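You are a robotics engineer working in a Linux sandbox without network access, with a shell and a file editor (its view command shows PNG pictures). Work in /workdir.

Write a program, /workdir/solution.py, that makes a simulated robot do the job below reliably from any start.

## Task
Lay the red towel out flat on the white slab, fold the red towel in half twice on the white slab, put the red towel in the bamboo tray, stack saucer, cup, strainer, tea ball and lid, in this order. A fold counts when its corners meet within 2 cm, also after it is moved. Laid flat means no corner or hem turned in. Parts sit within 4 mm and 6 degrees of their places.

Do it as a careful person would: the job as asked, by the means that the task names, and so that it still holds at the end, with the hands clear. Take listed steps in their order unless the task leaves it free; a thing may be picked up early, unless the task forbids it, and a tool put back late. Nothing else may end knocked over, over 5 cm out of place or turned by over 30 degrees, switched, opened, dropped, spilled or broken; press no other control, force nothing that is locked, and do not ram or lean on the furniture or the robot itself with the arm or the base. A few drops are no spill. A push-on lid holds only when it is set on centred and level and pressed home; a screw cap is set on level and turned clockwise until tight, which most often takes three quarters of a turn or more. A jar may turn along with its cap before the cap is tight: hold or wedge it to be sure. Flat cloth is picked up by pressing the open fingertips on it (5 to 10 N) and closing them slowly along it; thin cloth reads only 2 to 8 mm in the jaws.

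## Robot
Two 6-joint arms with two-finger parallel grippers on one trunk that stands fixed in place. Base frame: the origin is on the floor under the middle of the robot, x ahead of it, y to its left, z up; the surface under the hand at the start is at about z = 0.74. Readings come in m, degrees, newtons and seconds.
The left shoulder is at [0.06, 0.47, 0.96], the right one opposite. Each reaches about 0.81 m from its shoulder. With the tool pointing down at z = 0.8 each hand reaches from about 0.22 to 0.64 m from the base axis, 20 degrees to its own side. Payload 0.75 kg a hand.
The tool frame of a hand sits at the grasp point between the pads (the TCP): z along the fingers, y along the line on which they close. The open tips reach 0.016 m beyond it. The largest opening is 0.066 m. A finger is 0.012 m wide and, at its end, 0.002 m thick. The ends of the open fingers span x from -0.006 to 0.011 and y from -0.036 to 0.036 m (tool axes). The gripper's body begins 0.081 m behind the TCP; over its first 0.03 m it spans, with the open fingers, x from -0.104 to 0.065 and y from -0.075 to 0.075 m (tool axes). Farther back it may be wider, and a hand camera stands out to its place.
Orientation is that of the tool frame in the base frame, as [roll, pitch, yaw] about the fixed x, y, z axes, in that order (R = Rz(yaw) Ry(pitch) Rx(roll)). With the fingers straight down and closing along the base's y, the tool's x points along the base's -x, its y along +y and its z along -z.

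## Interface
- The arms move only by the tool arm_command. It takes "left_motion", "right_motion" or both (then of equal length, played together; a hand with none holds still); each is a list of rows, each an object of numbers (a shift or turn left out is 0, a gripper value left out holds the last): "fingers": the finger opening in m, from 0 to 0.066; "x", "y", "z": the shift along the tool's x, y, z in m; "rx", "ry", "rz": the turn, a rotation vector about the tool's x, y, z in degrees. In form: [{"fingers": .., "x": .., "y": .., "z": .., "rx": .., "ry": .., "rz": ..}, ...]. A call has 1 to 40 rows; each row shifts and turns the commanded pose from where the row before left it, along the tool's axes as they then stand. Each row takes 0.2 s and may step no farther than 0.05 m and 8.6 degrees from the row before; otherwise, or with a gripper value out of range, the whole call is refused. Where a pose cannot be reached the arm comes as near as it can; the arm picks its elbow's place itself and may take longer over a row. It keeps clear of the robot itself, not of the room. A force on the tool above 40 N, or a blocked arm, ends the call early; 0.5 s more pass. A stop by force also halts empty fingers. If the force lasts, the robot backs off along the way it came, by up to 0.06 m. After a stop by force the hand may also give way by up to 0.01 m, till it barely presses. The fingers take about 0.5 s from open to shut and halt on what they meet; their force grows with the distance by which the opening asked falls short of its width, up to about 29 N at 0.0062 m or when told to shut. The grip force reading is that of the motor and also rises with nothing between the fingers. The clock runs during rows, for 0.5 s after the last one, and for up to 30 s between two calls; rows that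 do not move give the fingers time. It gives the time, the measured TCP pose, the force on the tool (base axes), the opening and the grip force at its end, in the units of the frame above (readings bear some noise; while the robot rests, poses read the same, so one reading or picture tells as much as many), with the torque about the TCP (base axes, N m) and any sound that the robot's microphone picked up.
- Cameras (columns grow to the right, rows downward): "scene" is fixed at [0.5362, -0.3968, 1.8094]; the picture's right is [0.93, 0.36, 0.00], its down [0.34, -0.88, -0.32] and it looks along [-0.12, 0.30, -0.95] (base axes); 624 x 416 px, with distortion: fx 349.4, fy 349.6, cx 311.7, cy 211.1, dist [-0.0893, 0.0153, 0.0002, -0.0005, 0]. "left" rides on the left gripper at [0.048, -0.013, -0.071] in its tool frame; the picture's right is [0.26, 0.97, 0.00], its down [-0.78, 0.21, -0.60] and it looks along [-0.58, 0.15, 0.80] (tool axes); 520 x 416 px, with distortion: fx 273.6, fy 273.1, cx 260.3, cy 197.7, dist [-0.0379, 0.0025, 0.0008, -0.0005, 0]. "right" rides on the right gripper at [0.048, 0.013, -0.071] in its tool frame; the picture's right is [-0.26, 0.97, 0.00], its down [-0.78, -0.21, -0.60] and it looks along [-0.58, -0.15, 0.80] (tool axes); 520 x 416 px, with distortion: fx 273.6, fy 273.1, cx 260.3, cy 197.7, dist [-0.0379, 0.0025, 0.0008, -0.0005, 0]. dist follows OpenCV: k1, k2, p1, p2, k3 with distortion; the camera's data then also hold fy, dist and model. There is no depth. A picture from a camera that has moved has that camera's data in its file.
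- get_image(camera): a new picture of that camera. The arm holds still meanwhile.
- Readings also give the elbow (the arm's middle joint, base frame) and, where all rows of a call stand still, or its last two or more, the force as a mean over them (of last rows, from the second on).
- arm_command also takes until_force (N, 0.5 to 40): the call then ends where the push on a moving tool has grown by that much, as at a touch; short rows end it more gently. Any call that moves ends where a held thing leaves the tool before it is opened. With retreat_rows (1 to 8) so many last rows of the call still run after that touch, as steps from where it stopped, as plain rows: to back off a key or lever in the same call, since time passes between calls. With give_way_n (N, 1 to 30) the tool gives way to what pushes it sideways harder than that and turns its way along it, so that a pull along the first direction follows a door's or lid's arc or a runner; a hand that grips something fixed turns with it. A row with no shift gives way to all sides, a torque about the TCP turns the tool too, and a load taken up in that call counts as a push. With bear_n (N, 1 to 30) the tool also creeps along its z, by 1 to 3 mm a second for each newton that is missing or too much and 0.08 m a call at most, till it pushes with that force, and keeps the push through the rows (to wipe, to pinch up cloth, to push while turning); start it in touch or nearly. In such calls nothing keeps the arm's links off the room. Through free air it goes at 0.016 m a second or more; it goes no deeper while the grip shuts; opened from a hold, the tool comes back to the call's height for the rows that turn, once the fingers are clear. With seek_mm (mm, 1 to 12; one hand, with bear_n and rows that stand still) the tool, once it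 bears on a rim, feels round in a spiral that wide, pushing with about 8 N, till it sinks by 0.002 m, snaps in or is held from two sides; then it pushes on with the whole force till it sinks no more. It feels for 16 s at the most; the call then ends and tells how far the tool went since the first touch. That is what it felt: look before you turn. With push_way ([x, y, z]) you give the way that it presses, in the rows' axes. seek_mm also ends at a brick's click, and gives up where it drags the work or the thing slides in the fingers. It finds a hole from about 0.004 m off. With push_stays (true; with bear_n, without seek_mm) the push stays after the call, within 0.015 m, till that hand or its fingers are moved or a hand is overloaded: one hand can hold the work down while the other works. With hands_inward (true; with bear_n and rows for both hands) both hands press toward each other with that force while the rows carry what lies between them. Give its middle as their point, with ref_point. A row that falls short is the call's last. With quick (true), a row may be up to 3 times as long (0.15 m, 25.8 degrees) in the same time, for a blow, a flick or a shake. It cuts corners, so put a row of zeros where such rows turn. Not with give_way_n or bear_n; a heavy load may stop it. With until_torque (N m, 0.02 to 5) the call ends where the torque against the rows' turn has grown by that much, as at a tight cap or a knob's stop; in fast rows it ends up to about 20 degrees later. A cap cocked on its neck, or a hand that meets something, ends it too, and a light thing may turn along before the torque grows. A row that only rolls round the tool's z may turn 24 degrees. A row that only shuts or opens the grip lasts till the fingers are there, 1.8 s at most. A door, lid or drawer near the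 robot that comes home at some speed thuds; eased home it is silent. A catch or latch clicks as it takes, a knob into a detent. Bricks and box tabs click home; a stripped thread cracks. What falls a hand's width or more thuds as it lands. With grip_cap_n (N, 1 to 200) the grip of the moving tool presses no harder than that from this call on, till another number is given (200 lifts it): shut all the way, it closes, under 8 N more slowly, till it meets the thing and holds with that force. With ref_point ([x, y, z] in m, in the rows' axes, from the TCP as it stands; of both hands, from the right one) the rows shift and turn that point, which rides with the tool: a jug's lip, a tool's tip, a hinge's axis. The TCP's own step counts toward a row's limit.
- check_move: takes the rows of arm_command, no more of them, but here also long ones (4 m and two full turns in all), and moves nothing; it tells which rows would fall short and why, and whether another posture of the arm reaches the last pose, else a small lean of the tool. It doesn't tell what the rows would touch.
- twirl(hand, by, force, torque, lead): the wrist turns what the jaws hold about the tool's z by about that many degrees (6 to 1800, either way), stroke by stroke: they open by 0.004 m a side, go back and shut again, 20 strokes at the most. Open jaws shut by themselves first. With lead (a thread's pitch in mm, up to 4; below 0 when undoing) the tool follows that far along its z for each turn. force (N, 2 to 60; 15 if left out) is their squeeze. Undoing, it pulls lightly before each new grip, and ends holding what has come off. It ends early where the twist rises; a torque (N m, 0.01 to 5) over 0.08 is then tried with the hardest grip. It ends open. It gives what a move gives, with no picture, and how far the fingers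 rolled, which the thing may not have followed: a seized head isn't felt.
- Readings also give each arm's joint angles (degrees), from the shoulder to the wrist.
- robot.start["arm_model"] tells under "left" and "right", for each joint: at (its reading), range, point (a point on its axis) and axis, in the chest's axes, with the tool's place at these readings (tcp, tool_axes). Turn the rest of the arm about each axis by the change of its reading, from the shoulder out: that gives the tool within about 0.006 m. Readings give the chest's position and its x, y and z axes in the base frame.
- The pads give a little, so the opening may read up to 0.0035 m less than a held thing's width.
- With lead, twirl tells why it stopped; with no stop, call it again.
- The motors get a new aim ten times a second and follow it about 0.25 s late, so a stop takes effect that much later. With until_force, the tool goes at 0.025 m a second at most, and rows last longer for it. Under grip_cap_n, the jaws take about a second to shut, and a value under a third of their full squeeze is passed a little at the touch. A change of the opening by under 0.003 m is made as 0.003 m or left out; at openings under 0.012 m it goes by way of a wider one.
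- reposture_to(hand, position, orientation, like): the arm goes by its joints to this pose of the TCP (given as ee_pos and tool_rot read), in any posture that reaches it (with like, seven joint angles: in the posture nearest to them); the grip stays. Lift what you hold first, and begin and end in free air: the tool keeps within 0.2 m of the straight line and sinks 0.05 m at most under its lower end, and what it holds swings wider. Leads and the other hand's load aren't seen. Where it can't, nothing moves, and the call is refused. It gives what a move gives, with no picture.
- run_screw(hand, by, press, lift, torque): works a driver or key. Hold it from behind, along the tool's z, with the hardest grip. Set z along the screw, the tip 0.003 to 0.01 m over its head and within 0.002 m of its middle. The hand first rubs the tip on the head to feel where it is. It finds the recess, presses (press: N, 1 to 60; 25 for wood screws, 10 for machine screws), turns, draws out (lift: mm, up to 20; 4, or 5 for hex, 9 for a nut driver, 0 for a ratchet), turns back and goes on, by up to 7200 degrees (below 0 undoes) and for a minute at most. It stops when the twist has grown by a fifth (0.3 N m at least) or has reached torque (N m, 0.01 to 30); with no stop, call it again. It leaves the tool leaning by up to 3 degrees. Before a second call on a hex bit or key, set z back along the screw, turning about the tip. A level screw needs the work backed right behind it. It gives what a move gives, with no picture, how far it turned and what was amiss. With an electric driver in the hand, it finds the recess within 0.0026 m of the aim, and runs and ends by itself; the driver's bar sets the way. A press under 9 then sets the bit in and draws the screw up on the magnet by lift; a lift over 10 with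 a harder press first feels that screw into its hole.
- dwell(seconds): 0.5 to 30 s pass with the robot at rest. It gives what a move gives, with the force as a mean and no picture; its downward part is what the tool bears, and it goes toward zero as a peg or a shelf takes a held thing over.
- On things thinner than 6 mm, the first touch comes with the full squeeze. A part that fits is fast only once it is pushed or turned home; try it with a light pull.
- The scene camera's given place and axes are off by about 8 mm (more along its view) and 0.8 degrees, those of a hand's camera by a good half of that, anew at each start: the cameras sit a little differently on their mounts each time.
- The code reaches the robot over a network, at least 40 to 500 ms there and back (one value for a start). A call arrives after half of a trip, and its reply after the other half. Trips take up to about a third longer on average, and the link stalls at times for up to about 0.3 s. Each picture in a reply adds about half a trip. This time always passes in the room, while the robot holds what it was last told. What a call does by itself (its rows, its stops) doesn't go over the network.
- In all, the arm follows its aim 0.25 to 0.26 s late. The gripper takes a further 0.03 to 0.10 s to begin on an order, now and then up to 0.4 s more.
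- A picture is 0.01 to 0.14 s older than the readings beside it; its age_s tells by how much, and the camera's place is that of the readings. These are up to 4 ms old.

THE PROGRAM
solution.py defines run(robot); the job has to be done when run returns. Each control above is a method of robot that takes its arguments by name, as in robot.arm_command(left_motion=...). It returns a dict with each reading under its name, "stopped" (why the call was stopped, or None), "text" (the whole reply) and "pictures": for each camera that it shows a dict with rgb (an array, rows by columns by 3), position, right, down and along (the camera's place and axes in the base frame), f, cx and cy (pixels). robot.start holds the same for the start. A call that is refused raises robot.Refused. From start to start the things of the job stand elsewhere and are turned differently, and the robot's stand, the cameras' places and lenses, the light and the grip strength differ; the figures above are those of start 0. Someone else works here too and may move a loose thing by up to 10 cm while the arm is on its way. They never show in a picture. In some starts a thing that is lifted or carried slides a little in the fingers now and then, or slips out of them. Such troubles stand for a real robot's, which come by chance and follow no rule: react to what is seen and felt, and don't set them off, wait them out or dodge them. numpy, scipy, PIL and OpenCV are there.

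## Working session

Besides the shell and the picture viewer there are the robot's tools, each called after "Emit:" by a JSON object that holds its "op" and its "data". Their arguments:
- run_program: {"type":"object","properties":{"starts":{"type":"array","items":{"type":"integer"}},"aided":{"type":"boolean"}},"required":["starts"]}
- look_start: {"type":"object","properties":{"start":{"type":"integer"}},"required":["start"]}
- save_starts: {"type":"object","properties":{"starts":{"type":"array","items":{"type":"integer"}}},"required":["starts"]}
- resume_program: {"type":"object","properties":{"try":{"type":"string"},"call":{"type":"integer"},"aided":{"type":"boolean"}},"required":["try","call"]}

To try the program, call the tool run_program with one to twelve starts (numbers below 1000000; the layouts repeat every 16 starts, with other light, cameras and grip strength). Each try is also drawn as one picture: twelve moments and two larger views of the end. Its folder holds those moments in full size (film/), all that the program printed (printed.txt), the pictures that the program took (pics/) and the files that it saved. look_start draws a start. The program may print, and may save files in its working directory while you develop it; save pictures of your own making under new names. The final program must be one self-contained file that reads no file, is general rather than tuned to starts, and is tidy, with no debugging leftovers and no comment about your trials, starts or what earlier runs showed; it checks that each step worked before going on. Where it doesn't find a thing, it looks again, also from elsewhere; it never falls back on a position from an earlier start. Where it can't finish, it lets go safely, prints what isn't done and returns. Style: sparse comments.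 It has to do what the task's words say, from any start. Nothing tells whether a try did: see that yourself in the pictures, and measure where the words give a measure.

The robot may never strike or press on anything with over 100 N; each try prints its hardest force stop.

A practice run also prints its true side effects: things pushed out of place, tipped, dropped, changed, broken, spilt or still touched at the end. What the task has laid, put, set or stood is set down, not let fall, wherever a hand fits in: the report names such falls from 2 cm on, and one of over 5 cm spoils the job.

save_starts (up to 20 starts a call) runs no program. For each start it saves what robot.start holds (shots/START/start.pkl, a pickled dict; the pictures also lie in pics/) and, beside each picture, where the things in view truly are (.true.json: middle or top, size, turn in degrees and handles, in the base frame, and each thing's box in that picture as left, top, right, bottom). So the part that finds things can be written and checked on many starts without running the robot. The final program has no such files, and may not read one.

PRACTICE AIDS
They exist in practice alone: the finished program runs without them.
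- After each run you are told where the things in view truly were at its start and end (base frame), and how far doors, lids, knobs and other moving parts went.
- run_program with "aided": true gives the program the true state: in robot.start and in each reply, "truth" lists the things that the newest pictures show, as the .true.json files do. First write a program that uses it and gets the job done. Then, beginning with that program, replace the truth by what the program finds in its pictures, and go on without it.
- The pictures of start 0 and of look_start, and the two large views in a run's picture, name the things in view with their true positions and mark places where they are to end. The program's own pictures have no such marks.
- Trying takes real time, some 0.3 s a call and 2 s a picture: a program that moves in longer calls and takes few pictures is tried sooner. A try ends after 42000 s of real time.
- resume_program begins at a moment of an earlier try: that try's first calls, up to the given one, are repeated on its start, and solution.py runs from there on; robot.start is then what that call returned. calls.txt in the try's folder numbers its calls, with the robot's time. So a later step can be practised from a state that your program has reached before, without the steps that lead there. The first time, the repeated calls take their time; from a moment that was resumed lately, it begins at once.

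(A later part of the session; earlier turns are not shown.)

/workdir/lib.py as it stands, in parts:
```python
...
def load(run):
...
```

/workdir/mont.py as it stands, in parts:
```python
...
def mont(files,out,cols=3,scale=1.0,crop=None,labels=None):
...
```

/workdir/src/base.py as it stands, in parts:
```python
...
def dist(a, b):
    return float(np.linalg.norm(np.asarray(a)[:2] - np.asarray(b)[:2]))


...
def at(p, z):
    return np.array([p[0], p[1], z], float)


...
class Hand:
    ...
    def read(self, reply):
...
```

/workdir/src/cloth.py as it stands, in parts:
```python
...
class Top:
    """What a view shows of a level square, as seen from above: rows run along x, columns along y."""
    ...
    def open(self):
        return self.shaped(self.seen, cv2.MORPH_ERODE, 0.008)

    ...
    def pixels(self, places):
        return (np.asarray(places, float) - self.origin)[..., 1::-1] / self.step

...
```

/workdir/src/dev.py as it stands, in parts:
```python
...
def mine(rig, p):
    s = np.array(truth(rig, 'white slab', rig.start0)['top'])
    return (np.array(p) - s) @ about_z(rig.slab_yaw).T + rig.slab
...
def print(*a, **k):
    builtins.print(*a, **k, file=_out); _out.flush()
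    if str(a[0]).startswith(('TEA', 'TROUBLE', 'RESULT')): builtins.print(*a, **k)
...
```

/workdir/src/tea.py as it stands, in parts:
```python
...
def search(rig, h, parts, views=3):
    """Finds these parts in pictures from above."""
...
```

Emit:
{"op": "run_program", "data": {"starts": [0,1,2,3,4,5,6,7,8,9,10,11], "aided": true}}

```text
start 0: the program ran to its end; ended at 392 s after 201 calls; force stops 0; side effects: towel tray was pushed out of place; picture: runs/157_start0/film.png
truly, at the start (base frame, m): red towel middle [0.526, 0.111, 0.76], its own corners [[0.582, 0.207, 0.742], [0.473, 0.121, 0.741], [0.503, -0.007, 0.741], [0.597, 0.148, 0.744]], 25% lying open; white slab top [0.448, -0.02, 0.74], turned -90.0 degrees; towel tray top [0.464, -0.36, 0.746], turned -104.0 degrees; green saucer middle [0.318, 0.258, 0.757], turned -25.0 degrees; green tea cup middle [0.421, 0.372, 0.783], turned -90.0 degrees; tea strainer middle [0.634, 0.316, 0.761], turned 72.0 degrees; pressed tea ball middle [0.535, 0.277, 0.762], turned -91.0 degrees; green cup lid middle [0.309, 0.372, 0.766], turned 86.0 degrees; tea board middle [0.423, 0.325, 0.747], turned -90.0 degrees
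truly, at the end (base frame, m): red towel middle [0.394, -0.014, 0.742], its own corners [[0.53, 0.178, 0.741], [0.508, -0.197, 0.741], [0.252, -0.198, 0.751], [0.264, 0.181, 0.756]], 95% lying open; white slab top [0.448, -0.02, 0.74], turned -90.0 degrees; towel tray top [0.352, -0.519, 0.746], turned 174.0 degrees; green saucer middle [0.318, 0.258, 0.757], turned -25.0 degrees; green tea cup middle [0.421, 0.372, 0.783], turned -90.0 degrees; tea strainer middle [0.634, 0.316, 0.761], turned 72.0 degrees; pressed tea ball middle [0.535, 0.277, 0.762], turned -91.0 degrees; green cup lid middle [0.309, 0.372, 0.766], turned 86.0 degrees; bamboo tray middle [0.352, -0.519, 0.751], turned 174.0 degrees; tea board middle [0.423, 0.325, 0.747], turned -90.0 degrees
TROUBLE the towel did not come out neatly folded

start 1: the program ran to its end; ended at 355 s after 203 calls; force stops 1, the hardest at 40 N; side effects: towel tray was pushed out of place; picture: runs/157_start1/film.png
truly, at the start (base frame, m): red towel middle [0.51, 0.071, 0.762], its own corners [[0.546, 0.179, 0.742], [0.462, 0.063, 0.741], [0.536, -0.044, 0.741], [0.604, 0.169, 0.741]], 24% lying open; white slab top [0.448, -0.02, 0.74], turned -90.0 degrees; towel tray top [0.408, -0.339, 0.746], turned -89.0 degrees; green saucer middle [0.306, 0.364, 0.757], turned -4.0 degrees; green tea cup middle [0.402, 0.37, 0.783], turned -92.0 degrees; tea strainer middle [0.427, 0.254, 0.771], turned -108.0 degrees; pressed tea ball middle [0.512, 0.271, 0.762], turned -94.0 degrees; green cup lid middle [0.548, 0.386, 0.766], turned 112.0 degrees; tea board middle [0.402, 0.323, 0.747], turned -92.0 degrees; bamboo tray middle [0.408, -0.339, 0.751], turned -89.0 degrees
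truly, at the end (base frame, m): red towel middle [0.426, -0.051, 0.742], its own corners [[0.475, 0.145, 0.743], [0.47, -0.248, 0.743], [0.5, -0.246, 0.741], [0.508, 0.148, 0.741]], 57% lying open; white slab top [0.448, -0.02, 0.74], turned -90.0 degrees; towel tray top [0.359, -0.526, 0.746], turned 175.0 degrees; green saucer middle [0.306, 0.364, 0.757], turned -4.0 degrees; green tea cup middle [0.402, 0.37, 0.783], turned -92.0 degrees; tea strainer middle [0.427, 0.254, 0.771], turned -108.0 degrees; pressed tea ball middle [0.512, 0.271, 0.762], turned -94.0 degrees; green cup lid middle [0.548, 0.386, 0.766], turned 112.0 degrees; bamboo tray middle [0.359, -0.526, 0.751], turned 175.0 degrees; tea board middle [0.402, 0.323, 0.747], turned -92.0 degrees
TROUBLE the towel did not come out neatly folded

start 2: the program ran to its end; ended at 563 s after 324 calls; force stops 0; side effects: towel tray was pushed out of place; picture: runs/157_start2/film.png
truly, at the start (base frame, m): red towel middle [0.595, 0.174, 0.762], its own corners [[0.614, 0.284, 0.742], [0.545, 0.157, 0.741], [0.584, 0.044, 0.741], [0.68, 0.236, 0.741]], 23% lying open; white slab top [0.448, 0.03, 0.74], turned -90.0 degrees; towel tray top [0.466, -0.365, 0.746], turned -78.0 degrees; green saucer middle [0.314, 0.348, 0.757], turned -168.0 degrees; green tea cup middle [0.676, 0.348, 0.773], turned 108.0 degrees; tea strainer middle [0.435, 0.305, 0.771], turned 163.0 degrees; pressed tea ball middle [0.535, 0.327, 0.762], turned -91.0 degrees; green cup lid middle [0.483, 0.446, 0.766], turned 3.0 degrees; tea board middle [0.423, 0.375, 0.747], turned -90.0 degrees; bamboo tray middle [0.466, -0.365, 0.751], turned -78.0 degrees
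truly, at the end (base frame, m): red towel middle [0.429, 0.01, 0.742], its own corners [[0.478, -0.186, 0.751], [0.473, 0.205, 0.748], [0.505, 0.207, 0.747], [0.512, -0.185, 0.742]], 57% lying open; white slab top [0.448, 0.03, 0.74], turned -90.0 degrees; towel tray top [0.368, -0.52, 0.746], turned 176.0 degrees; green saucer middle [0.314, 0.348, 0.757], turned -168.0 degrees; green tea cup middle [0.676, 0.348, 0.773], turned 108.0 degrees; tea strainer middle [0.435, 0.305, 0.771], turned 163.0 degrees; pressed tea ball middle [0.535, 0.327, 0.762], turned -91.0 degrees; green cup lid middle [0.483, 0.446, 0.766], turned 3.0 degrees; bamboo tray middle [0.368, -0.52, 0.751], turned 176.0 degrees; tea board middle [0.423, 0.375, 0.747], turned -90.0 degrees
TROUBLE the towel did not come out neatly folded

start 3: the program ran to its end; ended at 609 s after 342 calls; force stops 0; side effects: towel tray was pushed out of place; picture: runs/157_start3/film.png
truly, at the start (base frame, m): red towel middle [0.507, 0.099, 0.762], its own corners [[0.529, 0.206, 0.741], [0.463, 0.086, 0.741], [0.537, -0.018, 0.741], [0.594, 0.161, 0.741]], 22% lying open; white slab top [0.448, -0.02, 0.74], turned -90.0 degrees; towel tray top [0.44, -0.411, 0.746], turned -95.0 degrees; green saucer middle [0.344, 0.3, 0.757], turned -163.0 degrees; green tea cup middle [0.472, 0.354, 0.783], turned -87.0 degrees; tea strainer middle [0.499, 0.272, 0.771], turned 15.0 degrees; pressed tea ball middle [0.59, 0.265, 0.762], turned -89.0 degrees; green cup lid middle [0.71, 0.282, 0.756], turned -15.0 degrees; tea board middle [0.476, 0.307, 0.747], turned -87.0 degrees
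truly, at the end (base frame, m): red towel middle [0.425, -0.022, 0.742], its own corners [[0.502, 0.174, 0.743], [0.505, -0.216, 0.741], [0.473, -0.219, 0.744], [0.472, 0.173, 0.744]], 57% lying open; white slab top [0.448, -0.02, 0.74], turned -90.0 degrees; towel tray top [0.36, -0.514, 0.746], turned 176.0 degrees; green saucer middle [0.344, 0.3, 0.757], turned -163.0 degrees; green tea cup middle [0.472, 0.354, 0.783], turned -87.0 degrees; tea strainer middle [0.499, 0.272, 0.771], turned 15.0 degrees; pressed tea ball middle [0.59, 0.265, 0.762], turned -89.0 degrees; green cup lid middle [0.71, 0.282, 0.756], turned -15.0 degrees; bamboo tray middle [0.36, -0.514, 0.751], turned 176.0 degrees; tea board middle [0.476, 0.307, 0.747], turned -87.0 degrees
TROUBLE the towel did not come out neatly folded

start 4: the program ran to its end; ended at 399 s after 213 calls; force stops 0; side effects: towel tray was pushed out of place; picture: runs/157_start4/film.png
truly, at the start (base frame, m): red towel middle [0.569, 0.129, 0.764], its own corners [[0.626, 0.22, 0.741], [0.52, 0.125, 0.741], [0.514, 0.022, 0.741], [0.688, 0.154, 0.741]], 22% lying open; white slab top [0.448, 0.03, 0.74], turned -90.0 degrees; towel tray top [0.437, -0.258, 0.746], turned -76.0 degrees; green saucer middle [0.302, 0.361, 0.757], turned 94.0 degrees; green tea cup middle [0.408, 0.405, 0.783], turned -88.0 degrees; tea strainer middle [0.439, 0.311, 0.771], turned -88.0 degrees; pressed tea ball middle [0.526, 0.315, 0.762], turned -89.0 degrees; green cup lid middle [0.678, 0.369, 0.756], turned -109.0 degrees; tea board middle [0.412, 0.358, 0.747], turned -88.0 degrees; bamboo tray middle [0.437, -0.258, 0.751], turned -76.0 degrees
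truly, at the end (base frame, m): red towel middle [0.403, 0.005, 0.742], its own corners [[0.52, -0.207, 0.743], [0.558, 0.185, 0.744], [0.296, 0.217, 0.744], [0.245, -0.174, 0.741]], 98% lying open; white slab top [0.448, 0.03, 0.74], turned -90.0 degrees; towel tray top [0.363, -0.517, 0.746], turned 176.0 degrees; green saucer middle [0.302, 0.361, 0.757], turned 94.0 degrees; green tea cup middle [0.408, 0.405, 0.783], turned -88.0 degrees; tea strainer middle [0.439, 0.311, 0.771], turned -88.0 degrees; pressed tea ball middle [0.526, 0.315, 0.762], turned -89.0 degrees; green cup lid middle [0.678, 0.369, 0.756], turned -109.0 degrees; bamboo tray middle [0.363, -0.517, 0.751], turned 176.0 degrees; tea board middle [0.412, 0.358, 0.747], turned -88.0 degrees
TROUBLE the towel did not come out neatly folded

start 5: the program ran to its end; ended at 364 s after 174 calls; force stops 0; side effects: towel tray was pushed out of place; picture: runs/157_start5/film.png
truly, at the start (base frame, m): red towel middle [0.585, 0.047, 0.761], its own corners [[0.565, 0.155, 0.741], [0.541, 0.019, 0.742], [0.63, -0.052, 0.741], [0.652, 0.103, 0.741]], 20% lying open; white slab top [0.498, -0.02, 0.74], turned -90.0 degrees; towel tray top [0.433, -0.326, 0.746], turned -94.0 degrees; green saucer middle [0.365, 0.244, 0.757], turned 48.0 degrees; green tea cup middle [0.52, 0.365, 0.783], turned -104.0 degrees; tea strainer middle [0.504, 0.241, 0.771], turned 36.0 degrees; pressed tea ball middle [0.596, 0.276, 0.762], turned -91.0 degrees; green cup lid middle [0.645, 0.346, 0.763], turned -104.0 degrees; tea board middle [0.484, 0.323, 0.747], turned -90.0 degrees; bamboo tray middle [0.433, -0.326, 0.751], turned -94.0 degrees
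truly, at the end (base frame, m): red towel middle [0.381, -0.044, 0.745], its own corners [[0.524, 0.13, 0.745], [0.418, -0.191, 0.751], [0.358, -0.222, 0.741], [0.361, 0.126, 0.755]], 64% lying open; white slab top [0.498, -0.02, 0.74], turned -90.0 degrees; towel tray top [0.399, -0.517, 0.746], turned 176.0 degrees; green saucer middle [0.365, 0.244, 0.757], turned 48.0 degrees; green tea cup middle [0.52, 0.365, 0.783], turned -104.0 degrees; tea strainer middle [0.504, 0.241, 0.771], turned 36.0 degrees; pressed tea ball middle [0.596, 0.276, 0.762], turned -91.0 degrees; green cup lid middle [0.645, 0.346, 0.763], turned -104.0 degrees; bamboo tray middle [0.399, -0.517, 0.751], turned 176.0 degrees; tea board middle [0.484, 0.323, 0.747], turned -90.0 degrees
TROUBLE the towel did not come out neatly folded

start 6: the program ran to its end; ended at 452 s after 207 calls; force stops 0; side effects: towel tray was pushed out of place; picture: runs/157_start6/film.png
truly, at the start (base frame, m): red towel middle [0.565, 0.076, 0.762], its own corners [[0.61, 0.183, 0.741], [0.508, 0.082, 0.742], [0.561, -0.024, 0.741], [0.677, 0.101, 0.749]], 19% lying open; white slab top [0.498, -0.02, 0.74], turned -90.0 degrees; towel tray top [0.459, -0.415, 0.746], turned -82.0 degrees; green saucer middle [0.325, 0.243, 0.757], turned 113.0 degrees; green tea cup middle [0.451, 0.369, 0.783], turned -90.0 degrees; tea strainer middle [0.469, 0.25, 0.771], turned -160.0 degrees; pressed tea ball middle [0.565, 0.274, 0.762], turned -92.0 degrees; green cup lid middle [0.586, 0.392, 0.766], turned -164.0 degrees; tea board middle [0.453, 0.322, 0.747], turned -90.0 degrees
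truly, at the end (base frame, m): red towel middle [0.449, -0.021, 0.742], its own corners [[0.326, 0.171, 0.757], [0.308, -0.2, 0.758], [0.572, -0.226, 0.741], [0.514, 0.086, 0.741]], 94% lying open; white slab top [0.498, -0.02, 0.74], turned -90.0 degrees; towel tray top [0.402, -0.515, 0.746], turned 176.0 degrees; green saucer middle [0.325, 0.243, 0.757], turned 113.0 degrees; green tea cup middle [0.451, 0.369, 0.783], turned -90.0 degrees; tea strainer middle [0.469, 0.25, 0.771], turned -160.0 degrees; pressed tea ball middle [0.565, 0.274, 0.762], turned -92.0 degrees; green cup lid middle [0.586, 0.392, 0.766], turned -164.0 degrees; bamboo tray middle [0.402, -0.515, 0.751], turned 176.0 degrees; tea board middle [0.453, 0.322, 0.747], turned -90.0 degrees
TROUBLE the towel did not come out neatly folded

start 7: the program ran to its end; ended at 370 s after 198 calls; force stops 0; side effects: towel tray was pushed out of place; picture: runs/157_start7/film.png
truly, at the start (base frame, m): red towel middle [0.567, 0.102, 0.761], its own corners [[0.609, 0.216, 0.742], [0.519, 0.11, 0.741], [0.555, -0.01, 0.741], [0.668, 0.121, 0.741]], 25% lying open; white slab top [0.448, 0.03, 0.74], turned -90.0 degrees; towel tray top [0.386, -0.348, 0.746], turned -88.0 degrees; green saucer middle [0.681, 0.282, 0.747], turned -93.0 degrees; green tea cup middle [0.311, 0.442, 0.783], turned 166.0 degrees; tea strainer middle [0.433, 0.316, 0.771], turned 85.0 degrees; pressed tea ball middle [0.51, 0.318, 0.762], turned -92.0 degrees; green cup lid middle [0.565, 0.407, 0.762], turned -7.0 degrees; tea board middle [0.399, 0.367, 0.747], turned -91.0 degrees; bamboo tray middle [0.386, -0.348, 0.751], turned -88.0 degrees
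truly, at the end (base frame, m): red towel middle [0.428, 0.021, 0.742], its own corners [[0.475, 0.218, 0.744], [0.474, -0.174, 0.743], [0.506, -0.177, 0.742], [0.492, 0.197, 0.741]], 57% lying open; white slab top [0.448, 0.03, 0.74], turned -90.0 degrees; towel tray top [0.362, -0.52, 0.746], turned 176.0 degrees; green saucer middle [0.681, 0.282, 0.747], turned -93.0 degrees; green tea cup middle [0.311, 0.442, 0.783], turned 166.0 degrees; tea strainer middle [0.433, 0.316, 0.771], turned 85.0 degrees; pressed tea ball middle [0.51, 0.318, 0.762], turned -92.0 degrees; green cup lid middle [0.565, 0.407, 0.762], turned -7.0 degrees; bamboo tray middle [0.362, -0.52, 0.751], turned 176.0 degrees; tea board middle [0.399, 0.367, 0.747], turned -91.0 degrees
TROUBLE the towel did not come out neatly folded

start 8: the program ran to its end; ended at 637 s after 307 calls; force stops 0; side effects: towel tray was pushed out of place; picture: runs/157_start8/film.png
truly, at the start (base frame, m): red towel middle [0.578, 0.054, 0.761], its own corners [[0.61, 0.162, 0.741], [0.527, 0.043, 0.741], [0.551, -0.066, 0.741], [0.642, 0.112, 0.741]], 19% lying open; white slab top [0.498, -0.07, 0.74], turned -90.0 degrees; towel tray top [0.457, -0.425, 0.746], turned -86.0 degrees; green saucer middle [0.426, 0.22, 0.757], turned -86.0 degrees; green tea cup middle [0.51, 0.302, 0.783], turned -86.0 degrees; tea strainer middle [0.544, 0.209, 0.771], turned -86.0 degrees; pressed tea ball middle [0.631, 0.216, 0.762], turned -87.0 degrees; green cup lid middle [0.612, 0.305, 0.766], turned -86.0 degrees; tea board middle [0.515, 0.255, 0.747], turned -86.0 degrees
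truly, at the end (base frame, m): red towel middle [0.419, -0.082, 0.742], its own corners [[0.467, 0.114, 0.744], [0.466, -0.276, 0.743], [0.5, -0.277, 0.741], [0.497, 0.115, 0.741]], 56% lying open; white slab top [0.498, -0.07, 0.74], turned -90.0 degrees; towel tray top [0.403, -0.542, 0.746], turned 176.0 degrees; green saucer middle [0.426, 0.22, 0.757], turned -86.0 degrees; green tea cup middle [0.51, 0.302, 0.783], turned -86.0 degrees; tea strainer middle [0.544, 0.209, 0.771], turned -86.0 degrees; pressed tea ball middle [0.631, 0.216, 0.762], turned -87.0 degrees; green cup lid middle [0.612, 0.305, 0.766], turned -86.0 degrees; bamboo tray middle [0.403, -0.542, 0.751], turned 176.0 degrees
TROUBLE the towel did not come out neatly folded

start 9: the program ran to its end; ended at 594 s after 329 calls; force stops 0; side effects: towel tray was pushed out of place; picture: runs/157_start9/film.png
truly, at the start (base frame, m): red towel middle [0.563, 0.052, 0.76], its own corners [[0.603, 0.163, 0.741], [0.512, 0.047, 0.741], [0.54, -0.07, 0.741], [0.663, 0.089, 0.741]], 22% lying open; white slab top [0.448, -0.02, 0.74], turned -90.0 degrees; towel tray top [0.435, -0.298, 0.746], turned -84.0 degrees; green saucer middle [0.303, 0.278, 0.757], turned -137.0 degrees; green tea cup middle [0.668, 0.216, 0.773], turned -141.0 degrees; tea strainer middle [0.464, 0.261, 0.771], turned 169.0 degrees; pressed tea ball middle [0.53, 0.27, 0.762], turned -87.0 degrees; green cup lid middle [0.551, 0.357, 0.766], turned -88.0 degrees; bamboo tray middle [0.435, -0.298, 0.751], turned -84.0 degrees
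truly, at the end (base frame, m): red towel middle [0.398, -0.045, 0.741], its own corners [[0.263, 0.155, 0.745], [0.258, -0.225, 0.752], [0.526, -0.251, 0.743], [0.521, 0.126, 0.741]], 97% lying open; white slab top [0.448, -0.02, 0.74], turned -90.0 degrees; towel tray top [0.359, -0.518, 0.746], turned 176.0 degrees; green saucer middle [0.303, 0.278, 0.757], turned -137.0 degrees; green tea cup middle [0.668, 0.216, 0.773], turned -141.0 degrees; tea strainer middle [0.464, 0.261, 0.771], turned 169.0 degrees; pressed tea ball middle [0.53, 0.27, 0.762], turned -87.0 degrees; green cup lid middle [0.551, 0.357, 0.766], turned -88.0 degrees; bamboo tray middle [0.359, -0.518, 0.751], turned 176.0 degrees; tea board middle [0.415, 0.309, 0.747], turned -86.0 degrees
TROUBLE the towel did not come out neatly folded

start 10: the program ran to its end; ended at 419 s after 225 calls; force stops 0; side effects: towel tray was pushed out of place; picture: runs/157_start10/film.png
truly, at the start (base frame, m): red towel middle [0.554, 0.105, 0.76], its own corners [[0.548, 0.225, 0.74], [0.489, 0.09, 0.741], [0.607, 0.009, 0.741], [0.583, 0.228, 0.741]], 27% lying open; white slab top [0.448, -0.02, 0.74], turned -90.0 degrees; towel tray top [0.421, -0.305, 0.746], turned -81.0 degrees; green saucer middle [0.315, 0.262, 0.758], turned -87.0 degrees; green tea cup middle [0.4, 0.342, 0.783], turned -87.0 degrees; tea strainer middle [0.49, 0.325, 0.772], turned -34.0 degrees; pressed tea ball middle [0.52, 0.254, 0.763], turned -97.0 degrees; green cup lid middle [0.747, 0.298, 0.756], turned -51.0 degrees; tea board middle [0.405, 0.295, 0.748], turned -87.0 degrees; bamboo tray middle [0.421, -0.305, 0.751], turned -81.0 degrees
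truly, at the end (base frame, m): red towel middle [0.42, -0.055, 0.742], its own corners [[0.465, -0.253, 0.747], [0.464, 0.135, 0.747], [0.493, 0.142, 0.743], [0.502, -0.249, 0.745]], 57% lying open; white slab top [0.448, -0.02, 0.74], turned -90.0 degrees; towel tray top [0.361, -0.515, 0.746], turned 176.0 degrees; green saucer middle [0.283, 0.249, 0.757], turned -102.0 degrees; green tea cup middle [0.387, 0.303, 0.783], turned -102.0 degrees; tea strainer middle [0.47, 0.264, 0.771], turned -49.0 degrees; pressed tea ball middle [0.478, 0.187, 0.762], turned -89.0 degrees; green cup lid middle [0.747, 0.298, 0.756], turned -51.0 degrees; bamboo tray middle [0.361, -0.515, 0.751], turned 176.0 degrees; tea board middle [0.38, 0.257, 0.747], turned -102.0 degrees
TROUBLE the towel did not come out neatly folded

start 11: the program ran to its end; ended at 349 s after 197 calls; force stops 0; side effects: towel tray was pushed out of place; picture: runs/157_start11/film.png
truly, at the start (base frame, m): red towel middle [0.598, 0.093, 0.761], its own corners [[0.636, 0.204, 0.742], [0.543, 0.086, 0.741], [0.574, -0.04, 0.741], [0.655, 0.157, 0.741]], 24% lying open; white slab top [0.498, 0.03, 0.74], turned -90.0 degrees; towel tray top [0.462, -0.335, 0.746], turned -120.0 degrees; green saucer middle [0.381, 0.341, 0.757], turned -93.0 degrees; green tea cup middle [0.542, 0.432, 0.783], turned -154.0 degrees; tea strainer middle [0.497, 0.316, 0.771], turned -93.0 degrees; pressed tea ball middle [0.584, 0.312, 0.762], turned -94.0 degrees; green cup lid middle [0.676, 0.446, 0.756], turned -137.0 degrees; tea board middle [0.474, 0.365, 0.747], turned -93.0 degrees; bamboo tray middle [0.462, -0.335, 0.751], turned -120.0 degrees
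truly, at the end (base frame, m): red towel middle [0.447, 0.009, 0.742], its own corners [[0.327, 0.218, 0.748], [0.299, -0.172, 0.751], [0.564, -0.201, 0.741], [0.58, 0.177, 0.741]], 98% lying open; white slab top [0.498, 0.03, 0.74], turned -90.0 degrees; towel tray top [0.402, -0.512, 0.746], turned 177.0 degrees; green saucer middle [0.381, 0.341, 0.757], turned -93.0 degrees; green tea cup middle [0.542, 0.432, 0.783], turned -154.0 degrees; tea strainer middle [0.497, 0.316, 0.771], turned -93.0 degrees; pressed tea ball middle [0.584, 0.312, 0.762], turned -94.0 degrees; green cup lid middle [0.676, 0.446, 0.756], turned -137.0 degrees; bamboo tray middle [0.402, -0.512, 0.751], turned 177.0 degrees; tea board middle [0.474, 0.365, 0.747], turned -93.0 degrees
TROUBLE the towel did not come out neatly folded
```

```bash
cd /workdir; python3 sum.py 157 | cut -c1-420
```

```text
== 0 H45 taut403(0:22,2:22) H45 taut431(0:21,2:27) taut316(3:4,2:27) 78 S2 86 S3 85 S6 89 S1 93 S1 95 S2 97 k3:- S3 95 k3:- <X flatten/smooth 386>
   <TROUBLE the towel did not come out neatly folded>
== 1 H43 taut403(3:24,1:22) H45 taut430(3:15,1:21) taut315(3:15,2:13) 87 S6 91 S2 100 k1:12 S1 99 k1:8 100 100 <FLAT 1.0 0.751 316.6> <CHECK False [[18, 19, 17, 18], [6, 7, 6, 5]]> FOLD(33 30) <X first_fold/folded 349>
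   <TROUBLE the towel did not come out neatly folded>
== 2 H45 taut431(2:11,0:27) miss taut305(2:10,3:28) 85 S6 93 S1 97 97 97 <FLAT 0.97 0.756 255.7> <CHECK False [[20, 20, 21, 20], [8, 10, 12, 14]]> FOLD(31 33) <X first_fold/folded 287>
   H35 taut297(2:30,0:115) H40 taut430(2:30,0:18) taut320(2:27,3:8) 81 S6 86 S1 97 99 99 <FLAT 0.99 0.748 525.5> <CHECK False [[19, 19, 21, 20], [8, 10, 9, 10]]> FOLD(35 32) <X first_fold/folded 558>
   <TROUBLE the towel did not come out neatly folded>
== 3 H45 taut426(0:11,2:45) taut306(3:21,2:44) 98 S2 98 S3 97 k3:- S3 96 100 100 <FLAT 1.0 0.75 248.3> <CHECK True [[12, 11, 11, 11], [5, 7, 6, 5]]> FOLD(34 46) <X first_fold/folded 280>
   miss H30 H45 taut431(3:24,1:14) taut331(0:8,1:14) 82 S6 90 S2 95 S6 96 S2 97 98 98 <FLAT 0.98 0.75 571.3> <CHECK False [[16, 19, 19, 17], [1, 6, 5, 5]]> FOLD(30 32) <X first_fold/folded 603>
   <TROUBLE the towel did not come out neatly folded>
== 4 H45 taut429(2:16,0:11) taut322(2:16,3:27) 79 S6 <!! hands 11 mm apart 169.6> <!! hands 12 mm apart 177.4> 90 S1 93 S1 95 S4 97 S0 96 S4 97 S1 97 S1 98 S0 96 S1 98 <X flatten/smooth 392>
   <TROUBLE the towel did not come out neatly folded>
== 5 H45 taut425(0:28,2:12) taut320(3:17,2:12) 61 <X flatten/smooth 185>
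   H45 taut397(0:20,2:6) H37 taut419(0:20,2:5) taut321(3:29,2:6) 64 <X flatten/smooth 361>
   <TROUBLE the towel did not come out neatly folded>
== 6 H38 taut421(0:24,2:50) taut235(0:24,3:16) 74 <X flatten/smooth 187>
   H38 taut379(0:34,2:29) H45 taut434(0:35,2:30) taut330(0:34,1:17) 93 S0 91 S0 94 <X flatten/smooth 448>
   <TROUBLE the towel did not come out neatly folded>
== 7 H45 <SLIP [(0> <X flatten/take_diagonal/trail/draw 92>
   H45 taut432(0:22,2:29) taut333(3:20,2:30) 81 S6 <!! hands 6 mm apart 233.9> <!! hands 9 mm apart 238.9> <!! hands 12 mm apart 240.8> <!! hands 6 mm apart 242.1> 89 S1 97 k1:7 98 98 <FLAT 0.98 0.75 323.7> <CHECK False [[16, 19, 17, 19], [4, 4, 8, 7]]> FOLD(27 32) <X first_fold/folded 363>
   <TROUBLE the towel did not come out neatly folded>
== 8 H41 taut430(0:18,2:11) taut341(0:19,1:22) 79 S1 84 S6 90 S1 92 S0 <X Trouble('the left hand does not reach0.56/smooth/sweep_out/sweep/pose/ease 254>
   H45 taut424(0:23,2:18) taut304(3:14,2:15) 81 S6 81 S6 83 S1 86 S6 91 S2 99 k1:8 S1 98 100 100 <FLAT 1.0 0.752 587.8> <CHECK False [[15, 17, 15, 17], [8, 8, 8, 10]]> FOLD(30 34) <X first_fold/folded 630>
   <TROUBLE the towel did not come out neatly folded>
== 9 miss H44 taut437(0:10,2:17) taut343(3:17,2:17) 99 k1:9 100 98 <FLAT 0.98 0.752 232.7> <CHECK False [[19, 21, 19, 15], [5, 8, 8, 8]]> FOLD(37 36) <X first_fold/folded 268>
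   miss H23 H37 taut364(0:25,1:71) H45 taut436(0:24,2:26) taut338(0:24,1:5) 87 S6 97 k0:- S0 98 k0:- S0 97 S1 98 k0:- S0 97 k0:10 <X flatten/smooth 588>
   <TROUBLE the towel did not come out neatly folded>
== 10 H38 taut362(1:107,0:8) H45 taut405(2:20,0:8) taut344(2:21,3:12) 75 S6 80 S6 83 S1 93 S2 98 98 97 <FLAT 0.97 0.753 376.2> <CHECK False [[17, 20, 19, 17], [6, 8, 8, 7]]> FOLD(37 30) <X first_fold/folded 413>
   <TROUBLE the towel did not come out neatly folded>
== 11 H35 taut400(0:20,2:27) H45 taut437(0:29,2:27) taut338(0:29,1:18) 87 S6 92 S2 99 k0:- k2:10 S0 97 k0:- k2:13 S2 99 k0:- S0 98 k0:- <X flatten/smooth 343>
   <TROUBLE the towel did not come out neatly folded>
```

```bash
cd /workdir && grep -h "aim\|^flat\|^pinched\|shut \[" runs/157_start{1,2,3,7,8,9,10}/mine.txt | cut -c1-190; python3 - <<'E'
import re,glob
for d in sorted(glob.glob('runs/157_start*')):
    L=open(d+'/mine.txt').read().split('\n')
    for i,l in enumerate(L):
        if l.startswith('FLAT'):
            sm=[x for x in L[:i] if '[smooth' in x or '[pull' in x or '[square' in x][-3:]
            cs=[eval(re.search(r'\] (\[\[.*\]\])',x)[1]) for x in sm]
            near=sorted(sorted(range(4),key=lambda k:cs[0][k][0])[:2],key=lambda k:-cs[0][k][1])
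            e0=[re.search(r'\((?:np.float64\()?([\d.]+)',[x for x in L[:i] if x.startswith('   corner %d'%k)][-1])[1] for k in (1,2)]
            ir=[eval(x.split(None,2)[2]) for x in L[:i] if 'IRONED' in x][-2:]
            er=[x for x in L[:i] if '   iron' in x][-2:]
            for j,k in enumerate(near): print(d[9:],'z',[c[k][2] for c in cs],'ear',e0[j],[x[j] for x in ir],'xy',[(c[k][0]-cs[0][k][0],c[k][1]-cs[0][k][1]) for c in cs[1:]],[re.findall(r'\[([^\[\]]*)\]',x)[j] for x in er])
E
```

```text
  pinch left [0.5816 0.1488] tilt 16 down [ 2.6 -3.1  2.1] shut [ 6.1 -3.1  9.4] gap 0.0021 33.3 (0.0021, 33.3) t 70.2
  pinch right [ 0.325  -0.0114] tilt 0 down [ 1.9  0.7 -0.9] shut [ 4.1  0.2 -1.1] gap 0.0023 32.8 (0.0023, 32.8) t 99.9
  pinch left [0.3374 0.0196] tilt 0 down [ 0.6 -1.3 -0.1] shut [ 1.3 -6.6  4.3] gap 0.0019 32.7 (0.0021, 4.8) t 150.6
  pinch right [ 0.4469 -0.1331] tilt 0 down [2.1 0.3 4.1] shut [-0.4  3.5  3.3] gap 0.0021 32.9 (0.0021, 32.9) t 186.8
flat t=317 pairs 393 389 cross 271 273 all 479 [[-128, -202, 1], [-126, 191, 1], [147, 184, 10], [143, -205, 11]] hands [129, -189, 122] [131, 184, 122] 0.0659 0.0659
   aim left -5.4 0.94
   aim right -5.4 0.91
   shut [(0.0021, 32.8), (0.0021, 32.9)]
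pinched t=329 pairs 395 391 cross 233 235 all 460 [[-108, -203, 1], [-107, 192, 1], [128, 186, 12], [125, -205, 12]] hands [-5, -167, 2] [-6, 166, 2] 0.0021 0.0021
  pinch left [0.5838 0.0661] tilt 24 down [ 4.9 -3.3  9.8] shut [ 5.3 -1.2  7.3] gap 0.0023 22.3 (0.0023, 22.3) t 73.3
  pinch right [ 0.3413 -0.0262] tilt 0 down [-1.5 -1.9  0.1] shut [2.7 1.  0.1] gap 0.0023 22.2 (0.0023, 22.2) t 100.8
  pinch right [ 0.3998 -0.0588] tilt 0 down [1.1 1.  4.2] shut [1.5 1.3 2.9] gap 0.0 17.2 (0.0, 17.2) t 132.1
  pinch right [ 0.3993 -0.0464] tilt 0 down [ 0.2 -0.5  1.4] shut [3.1 3.6 4.1] gap 0.0023 22.5 (0.0029, 3.9) t 150.9
flat t=256 pairs 386 362 cross 274 263 all 471 [[-134, 191, 9], [-129, -195, 4], [133, -171, 1], [140, 191, 1]] hands [125, -177, 120] [124, 179, 121] 0.0655 0.0661
   aim left -12.6 0.94
   aim right -13.5 0.92
   shut [(0.0023, 22.0), (0.0023, 21.6)]
pinched t=267 pairs 389 366 cross 233 230 all 452 [[-113, 192, 8], [-108, -197, 4], [120, -173, 1], [120, 193, 1]] hands [-12, -162, 1] [-13, 162, 2] 0.0023 0.0023
  pinch right [ 0.4291 -0.0353] tilt 0 down [1.3 1.4 2.5] shut [4.1 3.7 4.1] gap 0.0023 22.2 (0.0023, 22.2) t 309.3
  pinch left [ 0.3633 -0.0058] tilt 0 down [ 2.4 -0.1  0.1] shut [ 1.  -5.7  0.5] gap 0.0032 19.3 (0.0038, 5.3) t 340.0
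  pinch right [ 0.3382 -0.0241] tilt 0 down [-0.2 -0.5  0.1] shut [-1.1  1.9  0. ] gap 0.002 22.0 (0.002, 22.0) t 387.6
  pinch right [ 0.4447 -0.0655] tilt 0 down [-0.9  1.5 -0.2] shut [ 1.1  2.5 -0.1] gap 0.0017 21.7 (0.0017, 21.7) t 419.8
flat t=526 pairs 388 391 cross 275 269 all 480 [[-135, 194, 8], [-129, -195, 6], [140, -199, 1], [139, 191, 1]] hands [121, -181, 120] [128, 180, 121] 0.0658 0.0658
   aim left -9.9 0.92
   aim right -16.2 0.93
   shut [(0.0023, 22.1), (0.0023, 21.5)]
pinched t=538 pairs 393 393 cross 234 230 all 461 [[-115, 195, 8], [-107, -197, 6], [124, -198, 1], [118, 195, 1]] hands [-9, -166, 1] [-14, 166, 2] 0.0023 0.0023
  pinch right [0.5311 0.0033] tilt 25 down [1.7 5.  8.5] shut [1.7 3.1 5.4] gap 0.002 33.3 (0.002, 33.3) t 78.6
  pinch left [0.4148 0.0068] tilt 1 down [ 1.  -1.9  0. ] shut [ 3.3 -3.   2. ] gap 0.0016 32.7 (0.0016, 32.7) t 104.7
  pinch left [0.3869 0.029 ] tilt 0 down [1.5 0.2 3.1] shut [0.4 0.5 1.1] gap 0.002 32.9 (0.002, 32.9) t 134.4
flat t=248 pairs 376 391 cross 273 256 all 483 [[-133, -204, 1], [-121, 172, 1], [133, 199, 4], [140, -192, 6]] hands [123, -177, 120] [121, 190, 122] 0.0658 0.0658
   aim left -15.3 0.96
   aim right -20.7 0.96
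   shut [(0.002, 33.4), (0.0022, 32.8)]
pinched t=260 pairs 379 396 cross 231 219 all 466 [[-111, -203, 1], [-98, 176, 1], [119, 202, 2], [120, -194, 6]] hands [-14, -170, 1] [-16, 171, 1] 0.002 0.0022
  pinch right [ 0.4242 -0.0585] tilt 0 down [ 3.4  3.9 10.7] shut [2.6 4.7 6.8] gap 0.0 25.7 (0.0, 25.7) t 302.2
  pinch right [ 0.4242 -0.0585] tilt 0 down [-1.8  0.2 -0.8] shut [ 0.6 -0.7  0.4] gap 0.002 32.9 (0.002, 32.9) t 313.5
  pinch left [0.4029 0.0229] tilt 0 down [-0.1 -0.4 -0.1] shut [ 1.9 -5.4  3.6] gap 0.002 32.8 (0.002, 32.8) t 351.3
  pinch right [ 0.4047 -0.0636] tilt 0 down [ 0.2  0.1 -0.6] shut [-0.6  1.7  0. ] gap 0.002 33.4 (0.002, 33.4) t 385.8
  pinch left [0.4527 0.0326] tilt 4 down [ 2.  -1.7  1.5] shut [ 3.7 -2.8  1.8] gap 0.0016 32.7 (0.0016, 32.7) t 415.1
flat t=571 pairs 387 389 cross 274 267 all 478 [[142, -200, 3], [133, 187, 10], [-134, 191, 1], [-131, -198, 1]] hands [127, -188, 120] [125, 180, 121] 0.066 0.066
   aim left -16.2 0.99
   aim right -21.6 0.97
   shut [(0.002, 32.8), (0.0022, 32.9)]
pinched t=583 pairs 391 394 cross 237 228 all 462 [[121, -201, 4], [117, 189, 11], [-111, 198, 1], [-115, -196, 1]] hands [-13, -165, 2] [-14, 170, 1] 0.002 0.0022
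  pinch left [0.5891 0.2032] tilt 7 down [ 1.7 -2.4  3.4] shut [ 4.  -1.3  5.8] gap 0.0015 32.8 (0.0015, 32.8) t 74.9
  pinch right [ 0.3167 -0.013 ] tilt 0 down [1.8 5.  4.9] shut [3.4 3.8 1.6] gap 0.0021 33.1 (0.0021, 33.1) t 123.8
  pinch left [0.444  0.0405] tilt 0 down [ 3.6 -3.3  7.1] shut [ 3.5 -6.8  8.1] gap 0.0024 32.3 (0.0033, 3.8) t 160.2
  pinch left [0.4381 0.0927] tilt 0 down [ 0.6 -0.3  1.3] shut [ 1.6 -5.5  1.8] gap 0.0024 23.3 (0.0048, 3.5) t 194.3
flat t=324 pairs 391 388 cross 270 267 all 477 [[-132, -202, 2], [-132, 189, 1], [135, 193, 1], [138, -195, 10]] hands [126, -179, 121] [127, 183, 121] 0.0657 0.0657
   aim left -12.6 0.93
   aim right -14.4 0.91
   shut [(0.0021, 32.9), (0.0027, 5.7)]
pinched t=341 pairs 394 390 cross 230 234 all 460 [[-110, -205, 2], [-115, 189, 1], [118, 194, 1], [119, -195, 10]] hands [-10, -167, 1] [-16, 167, 1] 0.0021 0.0021
  pinch right [ 0.5646 -0.0484] tilt 23 down [4.  2.6 4.2] shut [7.8 2.6 5.8] gap 0.0028 30.5 (0.0034, 3.6) t 77.8
  pinch left [ 0.5011 -0.0152] tilt 23 down [ 2.1 -5.3  7.1] shut [-0.7 -3.7  1.1] gap 0.002 32.0 (0.002, 32.0) t 111.4
  pinch right [ 0.4976 -0.1853] tilt 0 down [0.9 1.6 2.6] shut [-2.7  2.9  2.1] gap 0.0022 32.2 (0.0022, 32.2) t 150.1
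  pinch right [ 0.5362 -0.2765] tilt 0 down [1.3 2.1 0.8] shut [1.6 0.5 1.3] gap 0.0017 32.3 (0.0017, 32.3) t 284.6
  pinch left [ 0.3613 -0.0082] tilt 0 down [ 3.9 -4.6  5.9] shut [ 3.1 -3.7  0.6] gap 0.002 32.3 (0.002, 32.3) t 325.3
  pinch left [ 0.468  -0.0275] tilt 20 down [ 3.4 -2.3  1.4] shut [-1.4 -9.4  4.4] gap 0.0101 30.3 (0.0101, 30.3) t 353.9
flat t=588 pairs 392 392 cross 269 276 all 479 [[-130, -199, 1], [-135, 192, 1], [141, 196, 1], [138, -195, 12]] hands [130, -184, 121] [130, 184, 122] 0.0655 0.0661
   aim left -9.9 0.93
   aim right -13.5 0.89
   shut [(0.002, 32.0), (0.002, 31.5)]
pinched t=608 pairs 394 394 cross 230 234 all 460 [[-112, -200, 1], [-115, 193, 1], [119, 197, 1], [117, -196, 12]] hands [-12, -168, 1] [-13, 172, 2] 0.002 0.002
  pinch left [0.584  0.1519] tilt 16 down [ 2.6 -2.2  6. ] shut [ 2.4 -4.3  6.7] gap 0.0 21.8 (0.0, 21.8) t 70.2
  pinch right [ 0.5514 -0.0378] tilt 21 down [5.1 2.  3.8] shut [0.  8.6 4.8] gap 0.0023 28.3 (0.0023, 28.3) t 94.6
  pinch left [0.3286 0.0249] tilt 0 down [-1.5 -1.2  1.5] shut [-0.1 -3.   1.2] gap 0.0016 28.3 (0.0016, 28.3) t 125.5
  pinch left [0.4584 0.0316] tilt 5 down [ 1.5 -3.2  5.8] shut [-0.2 -4.2  2.6] gap 0.0022 28.1 (0.0022, 28.1) t 158.8
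flat t=233 pairs 392 386 cross 269 266 all 478 [[-125, -209, 10], [-132, 183, 3], [134, 193, 11], [144, -193, 12]] hands [128, -174, 119] [122, 181, 119] 0.0658 0.0658
   aim left -9.0 0.94
   aim right -16.2 0.93
   shut [(0.0021, 28.2), (0.0022, 27.8)]
pinched t=248 pairs 389 392 cross 233 229 all 460 [[-107, -207, 9], [-110, 183, 3], [119, 194, 11], [126, -198, 12]] hands [-8, -168, 2] [-16, 164, 2] 0.0021 0.0022
  pinch left [0.422  0.0375] tilt 0 down [ 1.4 -4.4  8.3] shut [ 0.4 -5.1  3.9] gap 0.0 21.9 (0.0, 21.9) t 290.1
  pinch left [0.422  0.0375] tilt 0 down [-0.7 -3.1  1.9] shut [-0.8 -3.9 -0.2] gap 0.0023 28.0 (0.0023, 28.0) t 302.8
  pinch right [ 0.3894 -0.046 ] tilt 0 down [ 1.6 -0.1  1. ] shut [ 6.7 -0.5  1.2] gap 0.0121 27.5 (0.0121, 27.5) t 341.9
  pinch left [ 0.3673 -0.0025] tilt 0 down [ 2.  -2.4  3.5] shut [-3.7 -7.4  3.3] gap 0.0023 28.1 (0.0023, 28.1) t 367.6
  pinch right [ 0.3757 -0.0547] tilt 0 down [ 0.4 -1.4 -0.1] shut [0.7 2.5 0.6] gap 0.0016 28.0 (0.0016, 28.0) t 414.5
  pinch right [ 0.4443 -0.1089] tilt 0 down [ 3.6 -0.2  0.1] shut [ 2.1 -2.1 -0.3] gap 0.0013 26.9 (0.0013, 26.9) t 444.1
  pinch left [0.5111 0.038 ] tilt 18 down [ 3.  -0.7  5.7] shut [ 5.  -2.   5.9] gap 0.0024 33.3 (0.0024, 33.3) t 73.5
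  pinch right [ 0.3584 -0.0286] tilt 0 down [ 2.2 -0.3 -0.4] shut [4.2 1.4 1.3] gap 0.0017 33.0 (0.0017, 33.0) t 100.3
  pinch left [0.4042 0.0206] tilt 0 down [ 0.7 -2.3  1.5] shut [ 5.6 -4.   4.5] gap 0.0031 30.5 (0.0037, 5.5) t 152.1
  pinch right [ 0.4692 -0.1329] tilt 0 down [-0.1 -1.6  0.7] shut [0.3 1.9 2.2] gap 0.002 33.0 (0.002, 33.0) t 181.4
flat t=376 pairs 380 391 cross 268 266 all 472 [[-129, 192, 5], [-129, -188, 2], [137, -198, 1], [139, 193, 7]] hands [125, -186, 122] [125, 176, 119] 0.066 0.0656
   aim left -10.8 0.97
   aim right -14.4 0.92
   shut [(0.0031, 6.1), (0.002, 33.3)]
pinched t=392 pairs 386 393 cross 230 232 all 456 [[-111, 194, 5], [-113, -192, 2], [119, -200, 1], [119, 193, 7]] hands [-11, -165, 2] [-15, 162, 2] 0.002 0.002
start1 z [10, 11, 11] ear 7.6 [7.4, 6.6] xy [(-7, 4), (-11, 8)] ['-0.3, -3.3,  2.3', ' 4.3, -5.1,  2.3']
start1 z [13, 11, 10] ear 4.1 [2.1, 1.6] xy [(-6, 1), (-10, 9)] ['-1.4,  1.2,  0.8', ' 2.8, -1.9,  1.8']
start10 z [1, 1, 1] ear 1.3 [0.3, 1.2] xy [(-3, 2), (-2, -2)] ['-1.5,  1.4, -0.6', '1.3, 1.6, 0.3']
start10 z [7, 7, 7] ear 3.0 [1.6, 1.0] xy [(-3, -2), (-2, -1)] ['1.1, 1.4, 0.1', '1.5, 2.7, 0.5']
start2 z [1, 1, 1] ear 5.7 [6.8, 5.8] xy [(-6, 4), (-5, 0)] [' 0.6, -3.3,  1.8', ' 0.7, -2.4,  1.9']
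start2 z [1, 1, 1] ear 0.8 [0.3, 1.4] xy [(-2, 2), (-4, 2)] ['0.9, 1.5, 0.7', '1. , 2.6, 0.7']
start2 z [1, 1, 1] ear 0.7 [4.0, 2.3] xy [(-11, 6), (-10, 4)] [' 2.9, -0.4,  1. ', ' 0.8, -1.4,  0.7']
start2 z [1, 1, 1] ear 1.1 [1.3, 0.4] xy [(-1, -1), (-1, 0)] [' 0.8, -1.4,  0.9', '2.2, 0.8, 0.9']
start3 z [12, 11, 6] ear 1.8 [2.7, 0.8] xy [(-5, 3), (-6, 3)] [' 1.5, -0.9, -0.1', ' 1.5, -2.1,  0.5']
start3 z [6, 5, 4] ear 0.8 [0.5, 0.4] xy [(-2, -1), (-1, 2)] ['-1. ,  0.1, -0. ', '-0.1,  2.1,  0.1']
start3 z [18, 5, 3] ear 1.7 [2.1, 0.6] xy [(-5, 8), (-4, 3)] [' 1.5, -3.7,  0.2', ' 1.6, -0.8,  0.7']
start3 z [13, 13, 10] ear 4.8 [6.7, 5.4] xy [(-2, 2), (-2, 3)] ['3.7, 2.4, 2.1', '1.7, 1.7, 1.8']
start7 z [12, 10, 10] ear 7.2 [4.1, 3.7] xy [(-5, 9), (-5, 11)] [' 0.6, -1.9,  0.4', ' 2.7, -0.1,  0.2']
start7 z [1, 1, 1] ear 1.3 [1.0, 3.1] xy [(-1, -2), (0, -1)] ['1. , 1.2, 0.4', ' 0.3, -0.1,  2. ']
start8 z [12, 12, 12] ear 5.0 [6.2, 6.3] xy [(-1, 1), (-3, 0)] [' 1.1, -0.2,  2.4', ' 2.5, -1.2, -0.4']
start8 z [1, 1, 1] ear 0.2 [0.2, 1.5] xy [(-2, -2), (-2, 0)] ['1.1, 0.1, 1.7', '3.2, 3.4, 1.6']
start9 z [20, 15, 12] ear 9.4 [2.6, 7.0] xy [(-6, 8), (-11, 13)] [' 3.4, -4.6,  2.4', ' 3.7, -1.7,  1.8']
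start9 z [12, 11, 11] ear 2.4 [1.0, 1.5] xy [(-2, -4), (0, -1)] ['3.3, 0. , 1.4', '2.4, 1.4, 1. ']
```

```bash
cd /workdir && cat lib.py; cat > t2.py <<'E'
exec(open('lib.py').read())
ims=[];lab=[]
for r in ('157_start1','157_start2','157_start3','157_start7','157_start8','157_start9'):
    D=load(r)
    for i,d in enumerate(D['pics']):
        if d['tag']!='aim': continue
        t=next(t for t in d['truth'] if t['name']=='red towel'); C=D['mine'](t['own_corners']); z=D['state']['table']
        two=sorted(C,key=lambda c:dist(c,d['p']))[:2]; m=at((two[0]+two[1])/2,z+0.001)
        top=Top(d['v'],m,0.15,0.001)
        im=np.ascontiguousarray(np.clip(top.rgb*225,0,255).astype(np.uint8)[...,::-1])
        for u in (m,*two): cv2.circle(im,tuple(int(v) for v in top.pixels(u)),3,(0,255,0),1)
        ims.append(im[::-1,::-1]);lab.append('s%s#%d %s'%(r[9:],i,[int(np.argmin([dist(c,a) for a in C])) for c in sorted(two,key=lambda c:-c[0])]))
mont(ims[:12],'v/m.png',6,1,labels=lab)
E
python3 t2.py
```

```text
import pickle,json,time,sys
exec(''.join(open(f'src/{n}.py').read() for n in 'base cam calib cloth towel flat tray parts'.split()))
np.set_printoptions(precision=4, suppress=True, linewidth=200)
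from mont import mont
def load(run):
    D=pickle.load(open(f'runs/{run}/log.pkl','rb')); S=D['state']
    for d in D['pics']:
        if d['pic']['rgb'].ndim<3: d['pic']['rgb']=cv2.imdecode(d['pic']['rgb'],1)
        if 'p' in d:
            v=View(d['pic']); v.p,v.R=d['p'],d['R']; v.white=S['white'][d['cam']]; v.clear=np.ones(v.rgb.shape[:2],np.uint8); v.hand=d['cam']!='scene'
            if d['cam']!='scene': v.clear[S['hands'][d['cam']][3]]=0
            d['v']=v
    s0=np.array(next(t for t in D['start0']['truth'] if t['name']=='white slab')['top'])
    D['mine']=lambda p:(np.array(p)-s0)@about_z(S['slab_yaw']).T+S['slab']
    D['T']={t['name']:t for d in D['pics'][::-1] for t in d['truth'] or []}
    return D
```

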